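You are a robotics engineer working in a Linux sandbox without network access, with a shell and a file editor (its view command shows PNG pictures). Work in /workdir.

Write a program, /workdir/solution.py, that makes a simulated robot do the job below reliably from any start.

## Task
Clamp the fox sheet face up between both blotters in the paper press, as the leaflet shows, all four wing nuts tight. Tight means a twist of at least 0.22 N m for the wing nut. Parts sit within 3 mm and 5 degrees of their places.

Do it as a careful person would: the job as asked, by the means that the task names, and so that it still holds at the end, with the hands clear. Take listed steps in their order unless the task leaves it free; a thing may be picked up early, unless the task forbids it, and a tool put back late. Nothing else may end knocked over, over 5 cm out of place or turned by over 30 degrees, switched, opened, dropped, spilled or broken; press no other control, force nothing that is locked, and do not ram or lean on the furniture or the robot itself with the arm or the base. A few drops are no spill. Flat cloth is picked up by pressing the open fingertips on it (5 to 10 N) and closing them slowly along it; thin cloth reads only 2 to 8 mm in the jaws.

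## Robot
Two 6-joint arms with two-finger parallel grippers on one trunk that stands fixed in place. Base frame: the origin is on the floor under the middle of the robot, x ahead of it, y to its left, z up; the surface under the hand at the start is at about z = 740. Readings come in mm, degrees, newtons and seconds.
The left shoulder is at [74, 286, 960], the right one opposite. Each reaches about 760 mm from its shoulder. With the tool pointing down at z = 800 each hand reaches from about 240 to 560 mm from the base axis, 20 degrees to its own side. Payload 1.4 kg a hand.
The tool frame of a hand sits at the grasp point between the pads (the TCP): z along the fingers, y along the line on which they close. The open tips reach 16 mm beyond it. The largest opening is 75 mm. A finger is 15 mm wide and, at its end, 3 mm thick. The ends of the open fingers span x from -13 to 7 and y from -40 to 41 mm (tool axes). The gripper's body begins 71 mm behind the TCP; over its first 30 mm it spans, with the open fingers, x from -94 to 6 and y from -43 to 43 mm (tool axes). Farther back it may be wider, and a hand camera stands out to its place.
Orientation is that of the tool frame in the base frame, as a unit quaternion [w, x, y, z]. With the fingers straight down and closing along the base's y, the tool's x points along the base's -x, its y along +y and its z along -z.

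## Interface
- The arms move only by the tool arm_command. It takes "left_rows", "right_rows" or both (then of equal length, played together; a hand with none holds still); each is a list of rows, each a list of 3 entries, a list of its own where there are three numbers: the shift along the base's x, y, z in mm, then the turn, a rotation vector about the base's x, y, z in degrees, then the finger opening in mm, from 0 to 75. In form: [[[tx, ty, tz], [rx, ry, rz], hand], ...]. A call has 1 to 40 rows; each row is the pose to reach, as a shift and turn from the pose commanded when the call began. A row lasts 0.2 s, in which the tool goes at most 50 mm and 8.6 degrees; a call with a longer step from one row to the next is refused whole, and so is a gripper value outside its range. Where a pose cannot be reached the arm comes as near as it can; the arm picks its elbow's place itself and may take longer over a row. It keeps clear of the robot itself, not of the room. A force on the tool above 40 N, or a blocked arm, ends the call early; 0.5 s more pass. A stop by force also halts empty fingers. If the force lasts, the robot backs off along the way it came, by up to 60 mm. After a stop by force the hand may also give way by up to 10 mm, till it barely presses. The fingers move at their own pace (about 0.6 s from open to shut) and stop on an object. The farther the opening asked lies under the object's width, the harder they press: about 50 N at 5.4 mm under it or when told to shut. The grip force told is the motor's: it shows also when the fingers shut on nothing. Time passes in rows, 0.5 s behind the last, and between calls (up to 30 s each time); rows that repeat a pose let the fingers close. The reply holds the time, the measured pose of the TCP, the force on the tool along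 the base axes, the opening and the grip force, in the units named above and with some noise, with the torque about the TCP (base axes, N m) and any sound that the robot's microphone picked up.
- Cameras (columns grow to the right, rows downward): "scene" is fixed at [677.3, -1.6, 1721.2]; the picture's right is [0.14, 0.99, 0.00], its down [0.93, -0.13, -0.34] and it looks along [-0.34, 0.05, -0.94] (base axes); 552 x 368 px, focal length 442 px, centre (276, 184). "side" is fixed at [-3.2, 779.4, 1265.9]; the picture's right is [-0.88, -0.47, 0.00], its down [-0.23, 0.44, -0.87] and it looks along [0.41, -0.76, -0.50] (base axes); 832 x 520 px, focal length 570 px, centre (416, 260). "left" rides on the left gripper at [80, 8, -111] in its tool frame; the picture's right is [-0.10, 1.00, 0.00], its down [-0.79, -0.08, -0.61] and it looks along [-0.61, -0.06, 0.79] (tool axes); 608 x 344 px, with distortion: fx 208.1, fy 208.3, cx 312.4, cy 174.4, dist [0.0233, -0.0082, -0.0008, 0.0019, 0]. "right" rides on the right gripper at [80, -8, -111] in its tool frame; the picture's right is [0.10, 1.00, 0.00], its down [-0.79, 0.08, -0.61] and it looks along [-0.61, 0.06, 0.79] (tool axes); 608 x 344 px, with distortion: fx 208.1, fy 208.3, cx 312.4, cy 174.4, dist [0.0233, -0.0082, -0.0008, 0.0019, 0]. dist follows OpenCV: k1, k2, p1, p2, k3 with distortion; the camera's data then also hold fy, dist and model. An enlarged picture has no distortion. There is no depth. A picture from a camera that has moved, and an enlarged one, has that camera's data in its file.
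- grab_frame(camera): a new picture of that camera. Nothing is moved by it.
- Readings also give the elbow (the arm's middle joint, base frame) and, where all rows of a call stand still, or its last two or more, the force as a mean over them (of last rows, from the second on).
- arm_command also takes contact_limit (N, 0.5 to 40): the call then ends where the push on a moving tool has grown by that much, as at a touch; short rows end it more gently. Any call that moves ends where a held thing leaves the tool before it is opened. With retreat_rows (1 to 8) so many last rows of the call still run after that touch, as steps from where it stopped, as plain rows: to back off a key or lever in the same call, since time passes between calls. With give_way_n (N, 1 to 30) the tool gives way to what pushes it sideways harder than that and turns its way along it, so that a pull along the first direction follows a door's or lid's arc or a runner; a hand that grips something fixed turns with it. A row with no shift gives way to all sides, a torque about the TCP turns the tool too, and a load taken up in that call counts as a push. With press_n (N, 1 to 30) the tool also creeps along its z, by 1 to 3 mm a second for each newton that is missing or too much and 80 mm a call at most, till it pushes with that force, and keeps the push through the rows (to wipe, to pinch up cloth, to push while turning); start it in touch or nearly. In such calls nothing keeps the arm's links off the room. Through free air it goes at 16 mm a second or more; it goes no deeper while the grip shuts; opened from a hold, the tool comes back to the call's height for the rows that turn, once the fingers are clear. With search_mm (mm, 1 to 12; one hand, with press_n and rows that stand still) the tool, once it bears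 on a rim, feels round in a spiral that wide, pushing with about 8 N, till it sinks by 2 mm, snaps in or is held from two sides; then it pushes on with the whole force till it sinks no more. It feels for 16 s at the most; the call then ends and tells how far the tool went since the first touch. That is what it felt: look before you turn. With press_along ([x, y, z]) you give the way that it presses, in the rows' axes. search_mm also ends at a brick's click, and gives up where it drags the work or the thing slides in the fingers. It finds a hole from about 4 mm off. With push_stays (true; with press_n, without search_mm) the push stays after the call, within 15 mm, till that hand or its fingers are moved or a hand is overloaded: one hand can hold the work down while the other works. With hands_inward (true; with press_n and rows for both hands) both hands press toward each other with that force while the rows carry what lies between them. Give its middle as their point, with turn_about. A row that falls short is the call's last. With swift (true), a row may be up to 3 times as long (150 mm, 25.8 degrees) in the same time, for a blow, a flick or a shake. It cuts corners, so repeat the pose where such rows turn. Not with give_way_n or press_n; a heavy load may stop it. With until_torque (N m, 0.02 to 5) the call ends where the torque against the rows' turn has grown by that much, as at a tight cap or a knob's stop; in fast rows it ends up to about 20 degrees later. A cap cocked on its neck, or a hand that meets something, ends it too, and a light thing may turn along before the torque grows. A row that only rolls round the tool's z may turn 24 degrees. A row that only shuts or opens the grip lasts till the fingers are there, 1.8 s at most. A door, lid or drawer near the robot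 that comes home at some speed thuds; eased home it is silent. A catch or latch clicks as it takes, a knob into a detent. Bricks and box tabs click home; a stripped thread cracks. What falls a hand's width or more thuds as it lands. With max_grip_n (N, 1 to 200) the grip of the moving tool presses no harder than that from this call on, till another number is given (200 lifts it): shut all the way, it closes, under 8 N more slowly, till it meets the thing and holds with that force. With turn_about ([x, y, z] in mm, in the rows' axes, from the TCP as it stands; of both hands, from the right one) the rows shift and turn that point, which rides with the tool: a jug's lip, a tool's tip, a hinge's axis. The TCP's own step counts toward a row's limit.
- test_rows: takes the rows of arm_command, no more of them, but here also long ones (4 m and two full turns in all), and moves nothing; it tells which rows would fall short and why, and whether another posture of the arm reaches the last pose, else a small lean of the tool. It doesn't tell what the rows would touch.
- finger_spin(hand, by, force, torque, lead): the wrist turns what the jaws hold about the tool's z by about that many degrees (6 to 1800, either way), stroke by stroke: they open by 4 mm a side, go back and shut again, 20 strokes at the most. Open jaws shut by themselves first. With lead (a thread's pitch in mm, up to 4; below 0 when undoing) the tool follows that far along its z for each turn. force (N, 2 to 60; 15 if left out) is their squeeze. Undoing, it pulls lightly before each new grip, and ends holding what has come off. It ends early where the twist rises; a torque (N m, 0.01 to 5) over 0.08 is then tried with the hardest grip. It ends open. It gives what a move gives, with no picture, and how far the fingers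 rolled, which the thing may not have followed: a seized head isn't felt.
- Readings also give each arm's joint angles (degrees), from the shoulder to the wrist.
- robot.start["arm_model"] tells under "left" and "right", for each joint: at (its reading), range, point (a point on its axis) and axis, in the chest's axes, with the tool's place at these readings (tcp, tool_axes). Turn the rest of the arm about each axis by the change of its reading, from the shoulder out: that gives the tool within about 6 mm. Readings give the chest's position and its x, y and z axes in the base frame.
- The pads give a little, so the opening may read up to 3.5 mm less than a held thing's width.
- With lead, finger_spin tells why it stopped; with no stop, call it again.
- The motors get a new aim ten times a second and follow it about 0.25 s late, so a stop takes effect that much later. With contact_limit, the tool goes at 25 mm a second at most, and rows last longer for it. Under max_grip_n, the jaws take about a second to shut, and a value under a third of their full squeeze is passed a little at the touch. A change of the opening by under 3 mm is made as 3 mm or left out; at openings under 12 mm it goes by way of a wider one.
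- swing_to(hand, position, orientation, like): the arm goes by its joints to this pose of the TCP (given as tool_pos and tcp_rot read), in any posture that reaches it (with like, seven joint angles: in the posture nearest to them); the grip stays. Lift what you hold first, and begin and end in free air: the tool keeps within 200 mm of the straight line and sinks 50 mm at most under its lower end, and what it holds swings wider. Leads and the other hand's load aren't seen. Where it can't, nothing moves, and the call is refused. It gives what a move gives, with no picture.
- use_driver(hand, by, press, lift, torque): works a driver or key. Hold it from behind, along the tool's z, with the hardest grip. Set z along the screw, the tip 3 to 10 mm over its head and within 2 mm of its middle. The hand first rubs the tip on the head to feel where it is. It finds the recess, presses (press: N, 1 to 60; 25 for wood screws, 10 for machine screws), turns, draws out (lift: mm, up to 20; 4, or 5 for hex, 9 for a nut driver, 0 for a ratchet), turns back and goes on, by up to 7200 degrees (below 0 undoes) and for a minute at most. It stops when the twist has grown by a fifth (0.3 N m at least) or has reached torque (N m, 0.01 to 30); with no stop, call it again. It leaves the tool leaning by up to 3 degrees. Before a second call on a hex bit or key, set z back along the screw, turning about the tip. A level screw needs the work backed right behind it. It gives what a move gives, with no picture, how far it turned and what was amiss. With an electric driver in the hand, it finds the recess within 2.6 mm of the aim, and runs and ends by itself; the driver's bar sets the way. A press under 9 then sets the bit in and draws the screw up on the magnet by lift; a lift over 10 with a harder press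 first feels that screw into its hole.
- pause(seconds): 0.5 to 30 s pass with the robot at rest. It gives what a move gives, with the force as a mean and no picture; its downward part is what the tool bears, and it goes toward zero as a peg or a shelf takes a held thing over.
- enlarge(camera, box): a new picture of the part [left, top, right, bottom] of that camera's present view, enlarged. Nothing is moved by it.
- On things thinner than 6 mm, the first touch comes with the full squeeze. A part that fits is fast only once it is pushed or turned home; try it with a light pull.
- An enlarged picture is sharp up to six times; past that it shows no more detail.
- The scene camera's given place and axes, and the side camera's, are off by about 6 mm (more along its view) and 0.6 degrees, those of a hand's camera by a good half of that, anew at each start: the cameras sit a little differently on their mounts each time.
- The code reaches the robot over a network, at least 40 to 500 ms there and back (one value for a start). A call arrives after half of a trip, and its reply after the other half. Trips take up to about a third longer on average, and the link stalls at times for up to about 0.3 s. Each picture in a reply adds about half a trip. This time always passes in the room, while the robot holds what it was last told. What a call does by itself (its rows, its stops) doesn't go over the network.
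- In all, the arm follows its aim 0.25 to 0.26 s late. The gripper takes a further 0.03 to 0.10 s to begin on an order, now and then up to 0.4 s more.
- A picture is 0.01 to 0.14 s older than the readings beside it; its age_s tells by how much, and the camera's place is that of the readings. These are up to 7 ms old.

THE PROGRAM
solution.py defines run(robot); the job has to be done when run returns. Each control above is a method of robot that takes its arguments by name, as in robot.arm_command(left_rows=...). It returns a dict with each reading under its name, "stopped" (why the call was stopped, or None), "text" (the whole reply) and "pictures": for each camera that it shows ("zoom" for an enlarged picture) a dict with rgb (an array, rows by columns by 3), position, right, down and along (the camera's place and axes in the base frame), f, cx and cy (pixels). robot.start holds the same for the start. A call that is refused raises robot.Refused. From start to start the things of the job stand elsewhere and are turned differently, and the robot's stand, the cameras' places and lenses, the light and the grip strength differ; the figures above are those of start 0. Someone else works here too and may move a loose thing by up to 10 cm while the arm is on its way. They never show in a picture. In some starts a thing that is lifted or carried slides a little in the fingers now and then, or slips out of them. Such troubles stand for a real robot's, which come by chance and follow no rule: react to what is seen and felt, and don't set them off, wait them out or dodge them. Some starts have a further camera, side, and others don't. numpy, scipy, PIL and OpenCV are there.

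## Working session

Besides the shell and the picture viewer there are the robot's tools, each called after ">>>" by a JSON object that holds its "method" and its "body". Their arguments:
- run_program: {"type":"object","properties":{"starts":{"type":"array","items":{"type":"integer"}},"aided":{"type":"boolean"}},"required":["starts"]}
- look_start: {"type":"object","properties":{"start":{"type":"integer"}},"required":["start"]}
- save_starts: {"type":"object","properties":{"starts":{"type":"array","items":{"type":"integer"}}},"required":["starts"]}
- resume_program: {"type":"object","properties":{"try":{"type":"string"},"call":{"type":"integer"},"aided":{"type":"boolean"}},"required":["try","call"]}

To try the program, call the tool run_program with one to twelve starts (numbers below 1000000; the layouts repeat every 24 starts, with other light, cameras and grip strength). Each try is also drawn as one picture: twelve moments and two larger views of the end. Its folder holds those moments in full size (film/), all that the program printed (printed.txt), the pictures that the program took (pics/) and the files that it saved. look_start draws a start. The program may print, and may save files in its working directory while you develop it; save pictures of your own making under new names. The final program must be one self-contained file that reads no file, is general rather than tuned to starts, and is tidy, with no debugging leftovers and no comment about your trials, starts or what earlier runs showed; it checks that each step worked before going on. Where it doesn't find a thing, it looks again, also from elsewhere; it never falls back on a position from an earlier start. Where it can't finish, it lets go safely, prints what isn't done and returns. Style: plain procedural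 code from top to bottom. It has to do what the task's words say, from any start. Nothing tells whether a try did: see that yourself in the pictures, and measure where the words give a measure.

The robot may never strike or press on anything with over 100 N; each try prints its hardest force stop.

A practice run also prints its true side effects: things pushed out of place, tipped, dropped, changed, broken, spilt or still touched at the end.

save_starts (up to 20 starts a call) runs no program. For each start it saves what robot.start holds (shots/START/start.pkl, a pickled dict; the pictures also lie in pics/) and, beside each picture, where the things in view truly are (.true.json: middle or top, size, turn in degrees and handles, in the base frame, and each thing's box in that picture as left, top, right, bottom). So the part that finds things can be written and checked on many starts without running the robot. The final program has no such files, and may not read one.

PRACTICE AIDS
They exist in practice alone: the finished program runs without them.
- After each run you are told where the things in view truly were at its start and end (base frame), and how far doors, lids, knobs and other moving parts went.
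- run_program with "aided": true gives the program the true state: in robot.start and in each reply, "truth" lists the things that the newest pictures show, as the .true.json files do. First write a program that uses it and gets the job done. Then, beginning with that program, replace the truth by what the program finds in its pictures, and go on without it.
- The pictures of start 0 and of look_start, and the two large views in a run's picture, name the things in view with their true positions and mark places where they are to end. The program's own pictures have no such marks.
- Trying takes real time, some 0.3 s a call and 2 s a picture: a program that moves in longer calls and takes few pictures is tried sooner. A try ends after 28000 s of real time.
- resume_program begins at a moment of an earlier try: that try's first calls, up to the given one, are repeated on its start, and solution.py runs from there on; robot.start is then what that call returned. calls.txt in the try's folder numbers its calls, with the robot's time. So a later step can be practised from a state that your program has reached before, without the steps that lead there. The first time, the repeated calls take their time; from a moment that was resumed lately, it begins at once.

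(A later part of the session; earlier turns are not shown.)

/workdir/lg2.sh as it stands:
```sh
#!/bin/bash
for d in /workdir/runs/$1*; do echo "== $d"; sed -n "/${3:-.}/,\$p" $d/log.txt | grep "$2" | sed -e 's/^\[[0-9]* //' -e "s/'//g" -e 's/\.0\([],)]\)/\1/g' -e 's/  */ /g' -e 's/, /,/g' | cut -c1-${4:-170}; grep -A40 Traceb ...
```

>>> {"method": "run_program", "body": {"starts": [49,50,52,55,56,57,58,59,61,63,64,65], "aided": true}}

```text
start 49: the program ran to its end; ended at 2189 s after 1077 calls; force stops 0; side effects: none; picture: runs/046_start49/film.png
truly, at the start (base frame, mm): press base middle [508.0, 200.0, 776.0], turned -90.0 degrees; blotter middle [533.0, -58.0, 815.0], turned 90.0 degrees; fox sheet middle [533.0, -11.0, 805.0], turned -90.0 degrees; blotter middle [533.0, -108.0, 815.0], turned 90.0 degrees; press plate middle [523.0, 455.0, 767.0], turned -90.0 degrees; spacer washer middle [474.0, 327.0, 752.0], turned 33.0 degrees; spacer washer middle [334.0, 592.0, 752.0], turned -153.0 degrees; spacer washer middle [395.0, 600.0, 749.0], turned 162.0 degrees; spacer washer middle [375.0, 382.0, 752.0], turned -25.0 degrees; wing nut middle [376.0, 40.0, 758.0], turned 160.0 degrees; wing nut middle [370.0, -1.0, 756.0], turned 19.0 degrees; wing nut middle [376.0, -84.0, 758.0], turned -170.0 degrees; wing nut middle [387.0, -160.0, 756.0], turned 90.0 degrees; folded shirt middle [453.0, -545.0, 771.0], turned -89.0 degrees; press drawing board middle [488.0, 200.0, 744.0], turned -90.0 degrees; folded shirt middle [463.0, -541.0, 750.0], turned -91.0 degrees
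truly, at the end (base frame, mm): press base middle [510.0, 204.0, 776.0], turned -92.0 degrees; blotter middle [510.0, 204.0, 771.0], turned -92.0 degrees; fox sheet middle [511.0, 204.0, 772.0], turned -92.0 degrees; blotter middle [510.0, 204.0, 774.0], turned -91.0 degrees; press plate middle [511.0, 204.0, 794.0], turned -92.0 degrees; spacer washer middle [410.0, 132.0, 791.0], turned -78.0 degrees; spacer washer middle [610.0, 276.0, 791.0], turned 156.0 degrees; spacer washer middle [606.0, 127.0, 791.0], turned 51.0 degrees; spacer washer middle [414.0, 282.0, 791.0], turned -56.0 degrees; wing nut middle [410.0, 132.0, 805.0], turned -160.0 degrees; wing nut middle [415.0, 282.0, 805.0], turned 71.0 degrees; wing nut middle [610.0, 276.0, 805.0], turned -130.0 degrees; wing nut middle [606.0, 126.0, 805.0], turned -142.0 degrees
The press is loaded and its four nuts are tight.

start 50: the program ran to its end; ended at 2001 s after 1048 calls; force stops 0; side effects: none; picture: runs/046_start50/film.png
truly, at the start (base frame, mm): press base middle [508.0, 200.0, 776.0], turned -90.0 degrees; blotter middle [533.0, -58.0, 815.0], turned 90.0 degrees; fox sheet middle [533.0, -11.0, 805.0], turned -90.0 degrees; blotter middle [533.0, -108.0, 815.0], turned 90.0 degrees; press plate middle [539.0, 542.0, 767.0], turned 0.0 degrees; spacer washer middle [341.0, 211.0, 752.0], turned 87.0 degrees; spacer washer middle [355.0, 321.0, 752.0], turned -81.0 degrees; spacer washer middle [375.0, 427.0, 752.0], turned 71.0 degrees; spacer washer middle [332.0, 544.0, 752.0], turned -70.0 degrees; wing nut middle [377.0, 20.0, 756.0], turned 148.0 degrees; wing nut middle [376.0, -22.0, 758.0], turned 175.0 degrees; wing nut middle [369.0, -100.0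, 756.0], turned 14.0 degrees; wing nut middle [376.0, -146.0, 758.0], turned -155.0 degrees; press drawing board middle [488.0, 200.0, 744.0], turned -90.0 degrees; sheet holder middle [533.0, -60.0, 762.0], turned -90.0 degrees
truly, at the end (base frame, mm): press base middle [531.0, 202.0, 776.0], turned -89.0 degrees; blotter middle [530.0, 202.0, 771.0], turned -90.0 degrees; fox sheet middle [527.0, 201.0, 772.0], turned -89.0 degrees; blotter middle [534.0, 203.0, 774.0], turned -90.0 degrees; press plate middle [531.0, 203.0, 794.0], turned -89.0 degrees; spacer washer middle [433.0, 126.0, 791.0], turned 143.0 degrees; spacer washer middle [432.0, 275.0, 791.0], turned -53.0 degrees; spacer washer middle [629.0, 129.0, 791.0], turned -55.0 degrees; spacer washer middle [628.0, 278.0, 791.0], turned -112.0 degrees; wing nut middle [434.0, 126.0, 805.0], turned 39.0 degrees; wing nut middle [627.0, 278.0, 805.0], turned -115.0 degrees; wing nut middle [630.0, 128.0, 805.0], turned 54.0 degrees; wing nut middle [431.0, 276.0, 805.0], turned -107.0 degrees; folded shirt middle [453.0, -545.0, 771.0], turned -89.0 degrees
The press is loaded and its four nuts are tight.

start 52: the program ran to its end; ended at 1767 s after 1022 calls; force stops 0; side effects: none; picture: runs/046_start52/film.png
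truly, at the start (base frame, mm): press base middle [508.0, 150.0, 776.0], turned -90.0 degrees; blotter middle [533.0, -108.0, 815.0], turned 90.0 degrees; fox sheet middle [533.0, -61.0, 805.0], turned -90.0 degrees; blotter middle [533.0, -158.0, 815.0], turned 90.0 degrees; press plate middle [533.0, 407.0, 767.0], turned 83.0 degrees; spacer washer middle [339.0, 289.0, 752.0], turned -62.0 degrees; spacer washer middle [377.0, 518.0, 752.0], turned 159.0 degrees; spacer washer middle [324.0, 164.0, 750.0], turned -43.0 degrees; spacer washer middle [608.0, 272.0, 752.0], turned 99.0 degrees; wing nut middle [376.0, -10.0, 758.0], turned 160.0 degrees; wing nut middle [376.0, -72.0, 758.0], turned 175.0 degrees; wing nut middle [376.0, -134.0, 758.0], turned -170.0 degrees; wing nut middle [376.0, -196.0, 758.0], turned -155.0 degrees; sheet holder middle [533.0, -110.0, 762.0], turned -90.0 degrees; press drawing board middle [488.0, 150.0, 744.0], turned -90.0 degrees
truly, at the end (base frame, mm): press base middle [515.0, 149.0, 775.0], turned -92.0 degrees; blotter middle [514.0, 149.0, 770.0], turned -93.0 degrees; fox sheet middle [516.0, 149.0, 771.0], turned -94.0 degrees; blotter middle [515.0, 150.0, 773.0], turned -95.0 degrees; press plate middle [515.0, 149.0, 793.0], turned 87.0 degrees; spacer washer middle [413.0, 79.0, 789.0], turned -100.0 degrees; spacer washer middle [420.0, 229.0, 789.0], turned 98.0 degrees; spacer washer middle [616.0, 221.0, 791.0], turned -27.0 degrees; spacer washer middle [609.0, 70.0, 791.0], turned 96.0 degrees; wing nut middle [414.0, 79.0, 803.0], turned -149.0 degrees; wing nut middle [616.0, 220.0, 805.0], turned -139.0 degrees; wing nut middle [420.0, 228.0, 803.0], turned -165.0 degrees; wing nut middle [609.0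, 70.0, 805.0], turned -135.0 degrees
The press is loaded and its four nuts are tight.

start 55: the program ran to its end; ended at 1992 s after 1172 calls; force stops 0; side effects: none; picture: runs/046_start55/film.png
truly, at the start (base frame, mm): press base middle [508.0, 100.0, 776.0], turned -90.0 degrees; blotter middle [533.0, -158.0, 815.0], turned 90.0 degrees; fox sheet middle [533.0, -111.0, 805.0], turned -90.0 degrees; blotter middle [533.0, -208.0, 815.0], turned 90.0 degrees; press plate middle [523.0, 355.0, 767.0], turned -90.0 degrees; spacer washer middle [374.0, 312.0, 752.0], turned 1.0 degrees; spacer washer middle [324.0, 112.0, 750.0], turned 152.0 degrees; spacer washer middle [345.0, 413.0, 752.0], turned -150.0 degrees; spacer washer middle [440.0, 502.0, 749.0], turned 115.0 degrees; wing nut middle [376.0, -60.0, 758.0], turned 160.0 degrees; wing nut middle [376.0, -122.0, 758.0], turned 175.0 degrees; wing nut middle [365.0, -194.0, 756.0], turned -120.0 degrees; wing nut middle [364.0, -241.0, 756.0], turned -21.0 degrees; sheet holder middle [533.0, -160.0, 762.0], turned -90.0 degrees; press drawing board middle [488.0, 100.0, 744.0], turned -90.0 degrees
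truly, at the end (base frame, mm): press base middle [512.0, 101.0, 776.0], turned -91.0 degrees; blotter middle [512.0, 102.0, 771.0], turned -92.0 degrees; fox sheet middle [512.0, 102.0, 772.0], turned -93.0 degrees; blotter middle [512.0, 102.0, 774.0], turned -93.0 degrees; press plate middle [512.0, 101.0, 794.0], turned -91.0 degrees; spacer washer middle [413.0, 28.0, 791.0], turned -43.0 degrees; spacer washer middle [610.0, 25.0, 791.0], turned -100.0 degrees; spacer washer middle [415.0, 178.0, 791.0], turned 175.0 degrees; spacer washer middle [611.0, 175.0, 791.0], turned 22.0 degrees; wing nut middle [611.0, 175.0, 805.0], turned 144.0 degrees; wing nut middle [413.0, 27.0, 805.0], turned -35.0 degrees; wing nut middle [415.0, 177.0, 805.0], turned -99.0 degrees; wing nut middle [609.0, 25.0, 805.0], turned -120.0 degrees
The press is loaded and its four nuts are tight.

start 56: the program ran to its end; ended at 1921 s after 1933 calls; force stops 0; side effects: none; picture: runs/046_start56/film.png
truly, at the start (base frame, mm): press base middle [558.0, 200.0, 776.0], turned -90.0 degrees; blotter middle [583.0, -58.0, 815.0], turned 90.0 degrees; fox sheet middle [583.0, -11.0, 805.0], turned -90.0 degrees; blotter middle [583.0, -108.0, 815.0], turned 90.0 degrees; press plate middle [573.0, 455.0, 767.0], turned -90.0 degrees; spacer washer middle [413.0, 586.0, 752.0], turned -165.0 degrees; spacer washer middle [395.0, 281.0, 752.0], turned 165.0 degrees; spacer washer middle [489.0, 329.0, 752.0], turned 115.0 degrees; spacer washer middle [382.0, 441.0, 752.0], turned 9.0 degrees; wing nut middle [405.0, 55.0, 756.0], turned 138.0 degrees; wing nut middle [412.0, -34.0, 756.0], turned 92.0 degrees; wing nut middle [426.0, -84.0,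 758.0], turned -170.0 degrees; wing nut middle [426.0, -146.0, 758.0], turned -155.0 degrees; folded shirt middle [503.0, -544.0, 771.0], turned -89.0 degrees; folded shirt middle [513.0, -540.0, 750.0], turned -91.0 degrees
truly, at the end (base frame, mm): press base middle [445.0, 292.0, 775.0], turned -90.0 degrees; blotter middle [445.0, 292.0, 770.0], turned -91.0 degrees; fox sheet middle [450.0, 275.0, 771.0], turned -92.0 degrees; blotter middle [463.0, 339.0, 773.0], turned -134.0 degrees; press plate middle [446.0, 292.0, 793.0], turned -90.0 degrees; spacer washer middle [403.0, 135.0, 752.0], turned 125.0 degrees; spacer washer middle [348.0, 216.0, 788.0], turned 37.0 degrees; spacer washer middle [347.0, 366.0, 788.0], turned 32.0 degrees; spacer washer middle [402.0, 449.0, 752.0], turned 30.0 degrees; wing nut middle [407.0, 54.0, 756.0], turned 138.0 degrees; wing nut middle [412.0, -36.0, 756.0], turned 92.0 degrees; wing nut middle [426.0, -83.0, 758.0], turned -170.0 degrees; wing nut middle [426.0, -145.0, 758.0], turned -155.0 degrees
Not done: putting on the washers, putting on the nuts, tightening the nuts, sliding the press back to its place (a stud is not where it was seen).

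start 57: the program ran to its end; ended at 1635 s after 905 calls; force stops 0; side effects: none; picture: runs/046_start57/film.png
truly, at the start (base frame, mm): press base middle [508.0, 100.0, 776.0], turned -90.0 degrees; blotter middle [533.0, -158.0, 815.0], turned 90.0 degrees; fox sheet middle [533.0, -111.0, 805.0], turned -90.0 degrees; blotter middle [533.0, -208.0, 815.0], turned 90.0 degrees; press plate middle [523.0, 355.0, 767.0], turned -90.0 degrees; spacer washer middle [341.0, 387.0, 752.0], turned 169.0 degrees; spacer washer middle [358.0, 223.0, 752.0], turned 139.0 degrees; spacer washer middle [415.0, 476.0, 752.0], turned 172.0 degrees; spacer washer middle [322.0, 489.0, 749.0], turned 23.0 degrees; wing nut middle [376.0, -60.0, 758.0], turned 160.0 degrees; wing nut middle [376.0, -122.0, 758.0], turned 175.0 degrees; wing nut middle [376.0, -184.0, 758.0], turned -170.0 degrees; wing nut middle [376.0, -246.0, 758.0], turned -155.0 degrees; sheet holder middle [533.0, -160.0, 762.0], turned -90.0 degrees; press drawing board middle [488.0, 100.0, 744.0], turned -90.0 degrees
truly, at the end (base frame, mm): press base middle [510.0, 102.0, 775.0], turned -91.0 degrees; blotter middle [510.0, 102.0, 770.0], turned -91.0 degrees; fox sheet middle [511.0, 101.0, 771.0], turned -92.0 degrees; blotter middle [510.0, 101.0, 773.0], turned -91.0 degrees; press plate middle [510.0, 101.0, 793.0], turned -92.0 degrees; spacer washer middle [414.0, 179.0, 788.0], turned 120.0 degrees; spacer washer middle [410.0, 30.0, 789.0], turned 139.0 degrees; spacer washer middle [609.0, 175.0, 791.0], turned 135.0 degrees; spacer washer middle [607.0, 25.0, 791.0], turned -5.0 degrees; wing nut middle [610.0, 174.0, 805.0], turned -142.0 degrees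; wing nut middle [414.0, 179.0, 803.0], turned -120.0 degrees; wing nut middle [606.0, 24.0, 805.0], turned -137.0 degrees; wing nut middle [410.0, 29.0, 803.0], turned -37.0 degrees
The press is loaded and its four nuts are tight.

start 58: the program ran to its end; ended at 419 s after 417 calls; force stops 0; side effects: none; picture: runs/046_start58/film.png
truly, at the start (base frame, mm): press base middle [558.0, 200.0, 776.0], turned -90.0 degrees; blotter middle [583.0, -58.0, 815.0], turned 90.0 degrees; fox sheet middle [583.0, -11.0, 805.0], turned -90.0 degrees; blotter middle [583.0, -108.0, 815.0], turned 90.0 degrees; press plate middle [507.0, 597.0, 767.0], turned -2.0 degrees; spacer washer middle [435.0, 426.0, 752.0], turned 26.0 degrees; spacer washer middle [407.0, 242.0, 752.0], turned 39.0 degrees; spacer washer middle [372.0, 381.0, 749.0], turned -172.0 degrees; spacer washer middle [372.0, 491.0, 749.0], turned 144.0 degrees; wing nut middle [425.0, 49.0, 756.0], turned -112.0 degrees; wing nut middle [426.0, -22.0, 758.0], turned 175.0 degrees; wing nut middle [426.0, -84.0, 758.0], turned -170.0 degrees; wing nut middle [426.0, -146.0, 758.0], turned -155.0 degrees; folded shirt middle [503.0, -544.0, 771.0], turned -89.0 degrees; folded shirt middle [513.0, -540.0, 750.0], turned -91.0 degrees; press drawing board middle [538.0, 200.0, 744.0], turned -90.0 degrees
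truly, at the end (base frame, mm): press base middle [558.0, 200.0, 776.0], turned -90.0 degrees; blotter middle [559.0, 200.0, 771.0], turned -90.0 degrees; fox sheet middle [559.0, 200.0, 772.0], turned -90.0 degrees; blotter middle [558.0, 200.0, 774.0], turned -91.0 degrees; press plate middle [559.0, 201.0, 794.0], turned -90.0 degrees; spacer washer middle [435.0, 426.0, 752.0], turned 26.0 degrees; spacer washer middle [407.0, 242.0, 752.0], turned 39.0 degrees; spacer washer middle [372.0, 381.0, 749.0], turned -172.0 degrees; spacer washer middle [371.0, 491.0, 749.0], turned 144.0 degrees; wing nut middle [425.0, 51.0, 756.0], turned -112.0 degrees; wing nut middle [426.0, -22.0, 758.0], turned 175.0 degrees; wing nut middle [426.0, -84.0, 758.0], turned -170.0 degrees; wing nut middle [426.0, -146.0, 758.0], turned -155.0 degrees
Not done: putting on the washers, putting on the nuts, tightening the nuts, sliding the press back to its place (there is no place where a hand reaches all four studs).

start 59: the program ran to its end; ended at 3990 s after 2729 calls; force stops 0; side effects: none; picture: runs/046_start59/film.png
truly, at the start (base frame, mm): press base middle [458.0, 0.0, 776.0], turned -90.0 degrees; blotter middle [483.0, -258.0, 815.0], turned 90.0 degrees; fox sheet middle [483.0, -211.0, 805.0], turned -90.0 degrees; blotter middle [483.0, -308.0, 815.0], turned 90.0 degrees; press plate middle [470.0, 355.0, 767.0], turned 163.0 degrees; spacer washer middle [340.0, 150.0, 752.0], turned 110.0 degrees; spacer washer middle [274.0, 48.0, 750.0], turned -38.0 degrees; spacer washer middle [497.0, 171.0, 752.0], turned 154.0 degrees; spacer washer middle [273.0, 106.0, 750.0], turned 154.0 degrees; wing nut middle [326.0, -160.0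, 758.0], turned 160.0 degrees; wing nut middle [326.0, -222.0, 758.0], turned 175.0 degrees; wing nut middle [320.0, -295.0, 756.0], turned -64.0 degrees; wing nut middle [326.0, -346.0, 758.0], turned -155.0 degrees; press drawing board middle [438.0, 0.0, 744.0], turned -90.0 degrees; sheet holder middle [483.0, -260.0, 762.0], turned -90.0 degrees
truly, at the end (base frame, mm): press base middle [455.0, -4.0, 775.0], turned -91.0 degrees; blotter middle [458.0, 1.0, 770.0], turned -91.0 degrees; fox sheet middle [459.0, -3.0, 771.0], turned -92.0 degrees; blotter middle [457.0, -4.0, 773.0], turned -91.0 degrees; press plate middle [455.0, -5.0, 793.0], turned 89.0 degrees; spacer washer middle [356.0, -77.0, 789.0], turned 66.0 degrees; spacer washer middle [555.0, 68.0, 791.0], turned -42.0 degrees; spacer washer middle [359.0, 73.0, 788.0], turned 112.0 degrees; spacer washer middle [552.0, -81.0, 791.0], turned -133.0 degrees; wing nut middle [554.0, 69.0, 805.0], turned 32.0 degrees; wing nut middle [552.0, -81.0, 805.0], turned -3.0 degrees; wing nut middle [358.0, 72.0, 803.0], turned -161.0 degrees; wing nut middle [356.0, -78.0, 803.0], turned -75.0 degrees
The press is loaded and its four nuts are tight.

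start 61: the program ran to its end; ended at 808 s after 798 calls; force stops 0; side effects: none; picture: runs/046_start61/film.png
truly, at the start (base frame, mm): press base middle [458.0, 100.0, 776.0], turned -90.0 degrees; blotter middle [483.0, -158.0, 815.0], turned 90.0 degrees; fox sheet middle [483.0, -111.0, 805.0], turned -90.0 degrees; blotter middle [483.0, -208.0, 815.0], turned 90.0 degrees; press plate middle [473.0, 355.0, 767.0], turned -90.0 degrees; spacer washer middle [306.0, 54.0, 752.0], turned -90.0 degrees; spacer washer middle [275.0, 499.0, 749.0], turned -2.0 degrees; spacer washer middle [285.0, 427.0, 752.0], turned -39.0 degrees; spacer washer middle [474.0, 229.0, 752.0], turned 137.0 degrees; wing nut middle [337.0, -82.0, 756.0], turned 178.0 degrees; wing nut middle [343.0, -129.0, 756.0], turned -36.0 degrees; wing nut middle [326.0, -184.0, 758.0], turned -170.0 degrees; wing nut middle [326.0, -246.0, 758.0], turned -155.0 degrees; press drawing board middle [438.0, 100.0, 744.0], turned -90.0 degrees; sheet holder middle [483.0, -160.0, 762.0], turned -90.0 degrees; leaflet middle [730.0, 183.0, 873.0], turned -92.0 degrees
truly, at the end (base frame, mm): press base middle [387.0, 154.0, 776.0], turned -91.0 degrees; blotter middle [387.0, 154.0, 771.0], turned -92.0 degrees; fox sheet middle [387.0, 153.0, 772.0], turned -92.0 degrees; blotter middle [388.0, 151.0, 774.0], turned -90.0 degrees; press plate middle [387.0, 153.0, 794.0], turned -91.0 degrees; spacer washer middle [287.0, 80.0, 791.0], turned 148.0 degrees; spacer washer middle [265.0, 497.0, 744.0], turned -15.0 degrees; spacer washer middle [290.0, 230.0, 791.0], turned -102.0 degrees; spacer washer middle [467.0, 257.0, 752.0], turned 111.0 degrees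; wing nut middle [339.0, -82.0, 756.0], turned 178.0 degrees; wing nut middle [345.0, -130.0, 756.0], turned -35.0 degrees; wing nut middle [326.0, -184.0, 758.0], turned -170.0 degrees; wing nut middle [326.0, -246.0, 758.0], turned -155.0 degrees; folded shirt middle [403.0, -645.0, 771.0], turned -89.0 degrees; folded shirt middle [413.0, -641.0, 750.0], turned -91.0 degrees
Not done: putting on the washers, putting on the nuts, tightening the nuts, sliding the press back to its place (the fingers did not get down beside the part).

start 63: the program ran to its end; ended at 1361 s after 910 calls; force stops 0; side effects: none; picture: runs/046_start63/film.png
truly, at the start (base frame, mm): press base middle [508.0, 50.0, 776.0], turned -90.0 degrees; blotter middle [533.0, -208.0, 815.0], turned 90.0 degrees; fox sheet middle [533.0, -161.0, 805.0], turned -90.0 degrees; blotter middle [533.0, -258.0, 815.0], turned 90.0 degrees; press plate middle [523.0, 305.0, 767.0], turned -90.0 degrees; spacer washer middle [415.0, 430.0, 752.0], turned 80.0 degrees; spacer washer middle [370.0, 173.0, 752.0], turned 65.0 degrees; spacer washer middle [335.0, 438.0, 752.0], turned 2.0 degrees; spacer washer middle [477.0, 173.0, 752.0], turned 155.0 degrees; wing nut middle [376.0, -110.0, 758.0], turned 160.0 degrees; wing nut middle [376.0, -172.0, 758.0], turned 175.0 degrees; wing nut middle [376.0, -234.0, 758.0], turned -170.0 degrees; wing nut middle [384.0, -306.0, 756.0], turned -57.0 degrees; sheet holder middle [533.0, -210.0, 762.0], turned -90.0 degrees; press drawing board middle [488.0, 50.0, 744.0], turned -90.0 degrees
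truly, at the end (base frame, mm): press base middle [408.0, 160.0, 776.0], turned -103.0 degrees; blotter middle [407.0, 159.0, 771.0], turned -105.0 degrees; fox sheet middle [409.0, 159.0, 772.0], turned -102.0 degrees; blotter middle [405.0, 160.0, 774.0], turned -104.0 degrees; press plate middle [407.0, 159.0, 794.0], turned -103.0 degrees; spacer washer middle [487.0, 64.0, 791.0], turned 136.0 degrees; spacer washer middle [330.0, 255.0, 791.0], turned -52.0 degrees; spacer washer middle [520.0, 210.0, 791.0], turned -39.0 degrees; spacer washer middle [296.0, 110.0, 791.0], turned 21.0 degrees; wing nut middle [520.0, 211.0, 806.0], turned -116.0 degrees; wing nut middle [330.0, 255.0, 806.0], turned 12.0 degrees; wing nut middle [295.0, 109.0, 806.0], turned 172.0 degrees; wing nut middle [385.0, -307.0, 756.0], turned -57.0 degrees
Not done: putting on the nuts, tightening the nuts, sliding the press back to its place (a part is not where it was seen).

start 64: the program ran to its end; ended at 1720 s after 972 calls; force stops 0; side effects: none; picture: runs/046_start64/film.png
truly, at the start (base frame, mm): press base middle [458.0, 50.0, 776.0], turned -90.0 degrees; blotter middle [483.0, -208.0, 815.0], turned 90.0 degrees; fox sheet middle [483.0, -161.0, 805.0], turned -90.0 degrees; blotter middle [483.0, -258.0, 815.0], turned 90.0 degrees; press plate middle [510.0, 300.0, 767.0], turned 3.0 degrees; spacer washer middle [273.0, 221.0, 749.0], turned -74.0 degrees; spacer washer middle [311.0, 273.0, 752.0], turned 90.0 degrees; spacer washer middle [320.0, 448.0, 750.0], turned -138.0 degrees; spacer washer middle [286.0, 394.0, 752.0], turned -94.0 degrees; wing nut middle [326.0, -110.0, 758.0], turned 160.0 degrees; wing nut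 middle [326.0, -172.0, 758.0], turned 175.0 degrees; wing nut middle [326.0, -234.0, 758.0], turned -170.0 degrees; wing nut middle [326.0, -296.0, 758.0], turned -155.0 degrees; press drawing board middle [438.0, 50.0, 744.0], turned -90.0 degrees; sheet holder middle [483.0, -210.0, 762.0], turned -90.0 degrees
truly, at the end (base frame, mm): press base middle [460.0, 54.0, 776.0], turned -92.0 degrees; blotter middle [461.0, 55.0, 771.0], turned -92.0 degrees; fox sheet middle [462.0, 55.0, 772.0], turned -93.0 degrees; blotter middle [462.0, 53.0, 774.0], turned -93.0 degrees; press plate middle [462.0, 55.0, 794.0], turned 88.0 degrees; spacer washer middle [561.0, 125.0, 791.0], turned -83.0 degrees; spacer washer middle [365.0, 133.0, 791.0], turned 100.0 degrees; spacer washer middle [556.0, -24.0, 791.0], turned 108.0 degrees; spacer washer middle [361.0, -18.0, 791.0], turned -170.0 degrees; wing nut middle [561.0, 126.0, 805.0], turned -108.0 degrees; wing nut middle [365.0, 133.0, 805.0], turned -141.0 degrees; wing nut middle [556.0, -24.0, 805.0], turned 60.0 degrees; wing nut middle [360.0, -17.0, 805.0], turned -99.0 degrees; folded shirt middle [403.0, -695.0, 771.0], turned -89.0 degrees
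The press is loaded and its four nuts are tight.

start 65: the program ran to its end; ended at 1997 s after 1134 calls; force stops 0; side effects: none; picture: runs/046_start65/film.png
truly, at the start (base frame, mm): press base middle [508.0, 100.0, 776.0], turned -90.0 degrees; blotter middle [533.0, -158.0, 815.0], turned 90.0 degrees; fox sheet middle [533.0, -111.0, 805.0], turned -90.0 degrees; blotter middle [533.0, -208.0, 815.0], turned 90.0 degrees; press plate middle [523.0, 355.0, 767.0], turned -90.0 degrees; spacer washer middle [529.0, 234.0, 752.0], turned -180.0 degrees; spacer washer middle [463.0, 485.0, 752.0], turned -31.0 degrees; spacer washer middle [370.0, 222.0, 752.0], turned -111.0 degrees; spacer washer middle [332.0, 363.0, 752.0], turned 3.0 degrees; wing nut middle [376.0, -60.0, 758.0], turned 160.0 degrees; wing nut middle [389.0, -133.0, 756.0], turned -134.0 degrees; wing nut middle [367.0, -174.0, 756.0], turned -5.0 degrees; wing nut middle [376.0, -246.0, 758.0], turned -155.0 degrees; sheet holder middle [533.0, -160.0, 762.0], turned -90.0 degrees; press drawing board middle [488.0, 100.0, 744.0], turned -90.0 degrees
truly, at the end (base frame, mm): press base middle [511.0, 99.0, 775.0], turned -91.0 degrees; blotter middle [510.0, 100.0, 770.0], turned -92.0 degrees; fox sheet middle [510.0, 100.0, 771.0], turned -92.0 degrees; blotter middle [511.0, 99.0, 773.0], turned -93.0 degrees; press plate middle [510.0, 99.0, 793.0], turned -91.0 degrees; spacer washer middle [414.0, 176.0, 789.0], turned 82.0 degrees; spacer washer middle [609.0, 174.0, 791.0], turned -57.0 degrees; spacer washer middle [412.0, 26.0, 789.0], turned 122.0 degrees; spacer washer middle [608.0, 24.0, 791.0], turned -41.0 degrees; wing nut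 middle [610.0, 173.0, 805.0], turned -166.0 degrees; wing nut middle [608.0, 23.0, 805.0], turned -148.0 degrees; wing nut middle [414.0, 176.0, 803.0], turned -93.0 degrees; wing nut middle [412.0, 26.0, 803.0], turned -35.0 degrees
The press is loaded and its four nuts are tight.
```

```bash
cd /workdir; ls runs/046_start50 | grep -v state_; ./lg2.sh 046 'TROUBLE' . 130 | sed 's/TROUBLE //; s/Trouble//' | awk '{k=$0; sub(/^#[0-9]*\] /,"",k); if (k==p) {printf "+"} else {printf "\n%s",$0}; p=k}'
```

```text
calls.txt
dbg
film
film.png
log.txt
moves.pkl
pics
printed.txt
solution.py

== /workdir/runs/046_start49
#613] put_nuts (the arm was stopped: stopped in row 4 (right hand): the held thing left the tool; the commanded pos
#897] tighten_nuts (a nut does not stand on its stud as it should)+
== /workdir/runs/046_start50
#355] put_washers (a stud is not where it was seen)
#663] put_nuts (a stud is not where it was seen)
== /workdir/runs/046_start52
#225] lay_plate (the arm was stopped: stopped in row 4 (left hand): the held thing left the tool; the commanded pos
#382] put_washers (a washer was not found)
#943] tighten_nuts (a nut does not stand on its stud as it should)
== /workdir/runs/046_start55
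#477] put_washers (a part is not where it was seen)
#748] put_nuts (the fingers did not close on a nut or a stud as they should)
== /workdir/runs/046_start56
#191] stack_sheets (a sheet is not on the base)
#697] stack_sheets (a sheet could not be brought to its place)
#905] put_washers (the fingers did not get down beside the part)
#1193] put_washers (a washer did not stay on its stud)
#1492] put_washers (a stud is not where it was seen)++++++
== /workdir/runs/046_start57
== /workdir/runs/046_start58
#249] put_washers (there is no place where a hand reaches all four studs)+++++++
== /workdir/runs/046_start59
#626] put_washers (a washer or a nut does not go on its stud)++
#1492] put_nuts (a washer or a nut does not go on its stud)
#1522] put_nuts (a part is not where it was seen)
#1763] put_nuts (the part is no longer in the hand as it was)
#1871] put_nuts (a stud is not where it was seen)
#2110] put_nuts (a washer or a nut does not go on its stud)+
== /workdir/runs/046_start61
#468] put_washers (the fingers did not close on the part as they should)
#538] put_washers (the fingers did not get down beside the part)
#575] put_washers (a part is not where it was seen)
#620] put_washers (the fingers did not get down beside the part)++
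#752] put_washers (a part is not where it was seen)
#797] put_washers (the fingers did not get down beside the part)
== /workdir/runs/046_start63
#472] put_washers (a stud is not where it was seen)
#783] put_nuts (a part is not where it was seen)+++++++
== /workdir/runs/046_start64
#204] lay_plate (the plate does not go on the studs)
== /workdir/runs/046_start65
#302] put_washers (a part is not where it was seen)
#508] put_nuts (the arm was stopped: stopped in row 16 (right hand): the held thing left the tool; the commanded po
#544] put_nuts (the arm was stopped: stopped in row 8 (left hand): the held thing left the tool; the commanded pose
#683] put_nuts (a stud is not where it was seen)+
#1041] tighten_nuts (a nut does not stand on its stud as it should)
```

```bash
cd /workdir; ./lg2.sh 046_start56 'slid\b\|slide with\|TRUE.*otter\|TROUBLE\|PLAN\|touch\|_held' . 210 | head -64
```

```text
== /workdir/runs/046_start56
#63] PLAN right 36 [-0.59 -0.81 -0. ]
#65] 026_held [-2.78 0.86 -0. -1.01 0. 0.14] 1.00
#70] 028_held [ 0.31 0.55 -0. 0.78 0.21 -0.02] 0.96
#71] touch [-0.34 -0.22 1.32 -0.18 0.26 0.08] [-1.3 -1. -0.1]
#75] TRUE [558,200] -90.00 [(otter,[-2,1,-5],-1,0)]
#76] slide with left [-50. 34.] 0.19 [ 0. 0. -1.] [-1.85 1.3 -0.33]
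#93] slid [1.9,1.7,1.7,1.4,1.4,1.2,-1.9] [ 1.05 -1.7 -0.24]
#97] TRUE [558,200] -90.00 [(otter,[0,-1,-5],-1,0)]
#98] slide with left [-25. 34.] 0.34 [ 0. 0. -1.] [ 1.05 -1.55 -0.39]
#117] slid [2,2,2,1.9,1.9,1.8,1.7,0.3] [ 0.65 0.35 -1.2 ]
#121] TRUE [558,200] -90.00 [(otter,[0,1,-5],-1,0)]
#131] PLAN right 36 [-0.59 -0.81 -0.01]
#133] 048_held [-4.81 1.27 -0. -0.63 -0.13 0.11] 1.00
#138] 050_held [-0.52 -0.53 -0. -0.2 0.25 0.03] 1.00
#139] touch [-1.36 -0.44 3.15 -0.19 0.32 0.05] [-1.3 0.3 0.9]
#143] TRUE [558,200] -90.00 [(otter,[0,1,-5],-1,0),(otter,[25,-311,39],13,90),(sheet,[-3,5,-4],0,0)]
#144] slide with left [-25. 34.] 0.70 [ 0.14 -0.02 -0.99] [-2.3 4.7 0.18]
#159] slid [5.3,5.3,4.9,2.9,1.4,-0.3] [1.3 0.4 0.27]
#163] TRUE [558,200] -90.00 [(otter,[0,1,-5],-1,0),(otter,[25,-311,39],13,90),(sheet,[1,0,-4],0,0)]
#172] PLAN right 36 [-0.59 -0.81 -0. ]
#174] 061_held [-2.58 1.55 -0. -1.05 0.26 0.27] 1.00
#180] 063_held [-0.84 -0.53 -0. -0.06 0.29 0.11] 0.98
#181] touch [-1.14 -0.11 1.22 -0.07 0.21 0.11] [ 0.6 0.2 -0.8]
#185] TRUE [558,200] -90.00 [(otter,[0,1,-5],-1,0),(otter,[5,-27,-2],2,0),(sheet,[1,-14,-4],0,0)]
#186] slide with left [-50. 17.] 0.12 [ 0. 0. -1.] [-1.85 0.45 0. ]
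#191] TROUBLE stack_sheets Trouble(a sheet is not on the base)
#215] slide with left [ 0. 34.] 0.26 [ 0.14 -0.02 -0.99] [ -2.3 -19.7 1.8]
#279] slid [19.7,18.8,14.6,11,6.9,3.7,3.5,3.7,3.7,3.6,3.6,3.5,3.5,3.5,3.7,4.4,4.5,4.5,4.5,4.5,4.2,4.2,4.2,4.2,4.2,4.2,4.2,4.2,4.2,4.2] [-1.25 -4.15 -0.66]
#283] TRUE [558,200] -90.00 [(otter,[0,1,-5],-1,0),(otter,[-2,36,-2],-16,0),(sheet,[2,-14,-4],-1,0)]
#284] slide with left [ 0. 34.] 1.20 [ 0.14 -0.02 -0.99] [-1.25 -4.15 -0.66]
#348] slid [4.5,4.4,4.4,4.4,4.2,4.2,4.4,4.2,4.2,4.2,4.2,4.2,4.2,4.2,4.2,4.2,4.2,4.3,4.3,4.3,4.3,4.3,4.3,4.3,4.3,4.3,4.3,4.3,4.3,4.3] [-1.35 -4.15 -0.6 ]
#352] TRUE [558,200] -90.00 [(otter,[0,1,-5],-1,0),(otter,[-4,61,-3],-32,2),(sheet,[2,-14,-4],-1,0)]
#353] slide with left [ 0. 34.] 1.20 [ 0.14 -0.02 -0.99] [-1.35 -4.15 -0.6 ]
#417] slid [4.3,4.3,4.3,4.3,4.3,4.3,4.3,4.3,4.3,4.3,4.3,4.3,4.3,4.3,4.3,4.3,4.3,4.3,4.3,4.3,4.3,4.3,4.3,4.3,4.3,4.3,4.3,4.3,4.3,4.3] [-1.35 -4.15 -0.51]
#421] TRUE [558,200] -90.00 [(otter,[0,1,-5],-1,0),(otter,[-2,63,-3],-33,2),(sheet,[2,-14,-4],-1,0)]
#422] slide with left [ 0. 34.] 1.20 [ 0.14 -0.02 -0.99] [-1.35 -4.15 -0.6 ]
#486] slid [4.3,4.3,4.3,4.3,4.3,4.3,4.3,4.3,4.3,4.3,4.3,4.3,4.3,4.3,4.3,4.3,4.3,4.3,4.3,4.3,4.3,4.3,4.3,4.3,4.3,4.3,4.3,4.3,4.3,4.3] [-1.35 -4.15 -0.6 ]
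#490] TRUE [558,200] -90.00 [(otter,[0,1,-5],-1,0),(otter,[-1,64,-3],-35,3),(sheet,[2,-14,-4],-1,0)]
#491] slide with left [ 0. 34.] 1.20 [ 0.14 -0.02 -0.99] [-1.35 -4.15 -0.6 ]
#555] slid [4.3,4.3,4.3,4.3,4.3,4.3,4.3,4.3,4.3,4.3,4.3,4.3,4.3,4.3,4.3,4.2,4.1,4.2,4.1,4.2,4.1,4.1,4.1,4.1,4.1,4.1,4.1,4.1,4.1,4.1] [-1.35 -4. -0.6 ]
#559] TRUE [558,200] -90.00 [(otter,[0,1,-5],-1,0),(otter,[1,64,-3],-36,3),(sheet,[2,-14,-4],-1,0)]
#560] slide with left [ 0. 34.] 1.20 [ 0.14 -0.02 -0.99] [-1.35 -4. -0.6 ]
#624] slid [4.2,4.3,4.1,4.2,4.1,4.1,4.1,4.1,4.1,4.1,4.1,4.1,4.1,4.1,4.1,4.2,4.1,4.1,4.1,4.1,4.1,4.1,4.1,4.1,4.1,4.1,4.1,4.1,4.1,4.1] [-1.35 -4. -0.6 ]
#628] TRUE [558,200] -90.00 [(otter,[0,1,-5],-1,0),(otter,[3,65,-3],-37,3),(sheet,[2,-14,-4],-1,0)]
#629] slide with left [ 0. 34.] 1.20 [ 0.14 -0.02 -0.99] [-1.35 -4. -0.6 ]
#693] slid [4.2,4.1,4.2,4.1,4.1,4.1,4.3,4.3,4.3,4.3,4.3,4.3,4.3,4.3,4.3,4.3,4.3,4.3,4.3,4.1,4.1,4.1,4.1,4.1,4.1,4.1,4.1,4.1,4.1,4.1] [-1.35 -4. -0.69]
#697] TRUE [558,200] -90.00 [(otter,[0,1,-5],-1,0),(otter,[4,65,-3],-38,3),(sheet,[2,-14,-4],-1,0)]
#697] TROUBLE stack_sheets Trouble(a sheet could not be brought to its place)
#721] slide with left [ 0. 34.] 0.11 [ 0.14 -0.02 -0.99] [-0.35 -1.7 0.09]
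#785] slid [1.7,1.7,1.7,1.7,1.7,1.7,1.7,1.7,1.8,1.8,1.7,1.7,1.8,1.7,1.7,1.7,1.7,1.7,1.7,1.7,1.7,1.7,1.7,1.7,1.7,1.6,1.7,1.7,1.7,1.7] [-0.35 -1.7 0.09]
#789] TRUE [558,200] -90.00 [(otter,[0,1,-5],-1,0),(otter,[6,66,-3],-39,3),(sheet,[2,-14,-4],-1,0)]
#790] slide with left [ 0. 34.] 0.11 [ 0.14 -0.02 -0.99] [-0.2 -1.55 0. ]
#854] slid [1.7,1.7,1.7,1.7,1.7,1.7,1.7,1.7,1.7,1.7,1.7,1.7,1.7,1.7,1.7,1.7,1.6,1.7,1.6,1.6,1.6,1.6,1.6,1.6,1.6,1.6,1.6,1.6,1.6,1.6] [-0.2 -1.55 0.09]
#858] TRUE [558,200] -90.00 [(otter,[0,1,-5],-1,0),(otter,[7,66,-3],-40,3),(sheet,[2,-14,-4],-1,0)]
#860] TRUE [558,200] -90.00 [(otter,[0,1,-5],-1,0),(otter,[7,66,-3],-40,3),(sheet,[2,-14,-4],-1,0)]
#860] PLAN left [ 0.42 0. -0.91]
#894] TRUE [558,200] -90.00 [(otter,[0,1,-5],-1,0),(otter,[7,61,-2],-39,0),(plate,[0,0,18],0,0)]
#905] TROUBLE put_washers Trouble(the fingers did not get down beside the part)
#988] touch [ 2.67 1.51 -1.73] [-0.3 -0.6 5.2]
#996] touch [-0.2 0.03 -6.64] [-0.6 -0.8 0.3]
#1051] touch [ -0.59 0.35 -11.23] [ 0.9 -0.2 1.2]
#1074] TRUE [446,291] -90.00 [(otter,[0,1,-5],-1,1),(otter,[14,58,-2],-41,1),(plate,[1,-1,18],0,1)]
#1137] touch [11.15 -0.45 1.34] [1.7 0.7 6.4]
```

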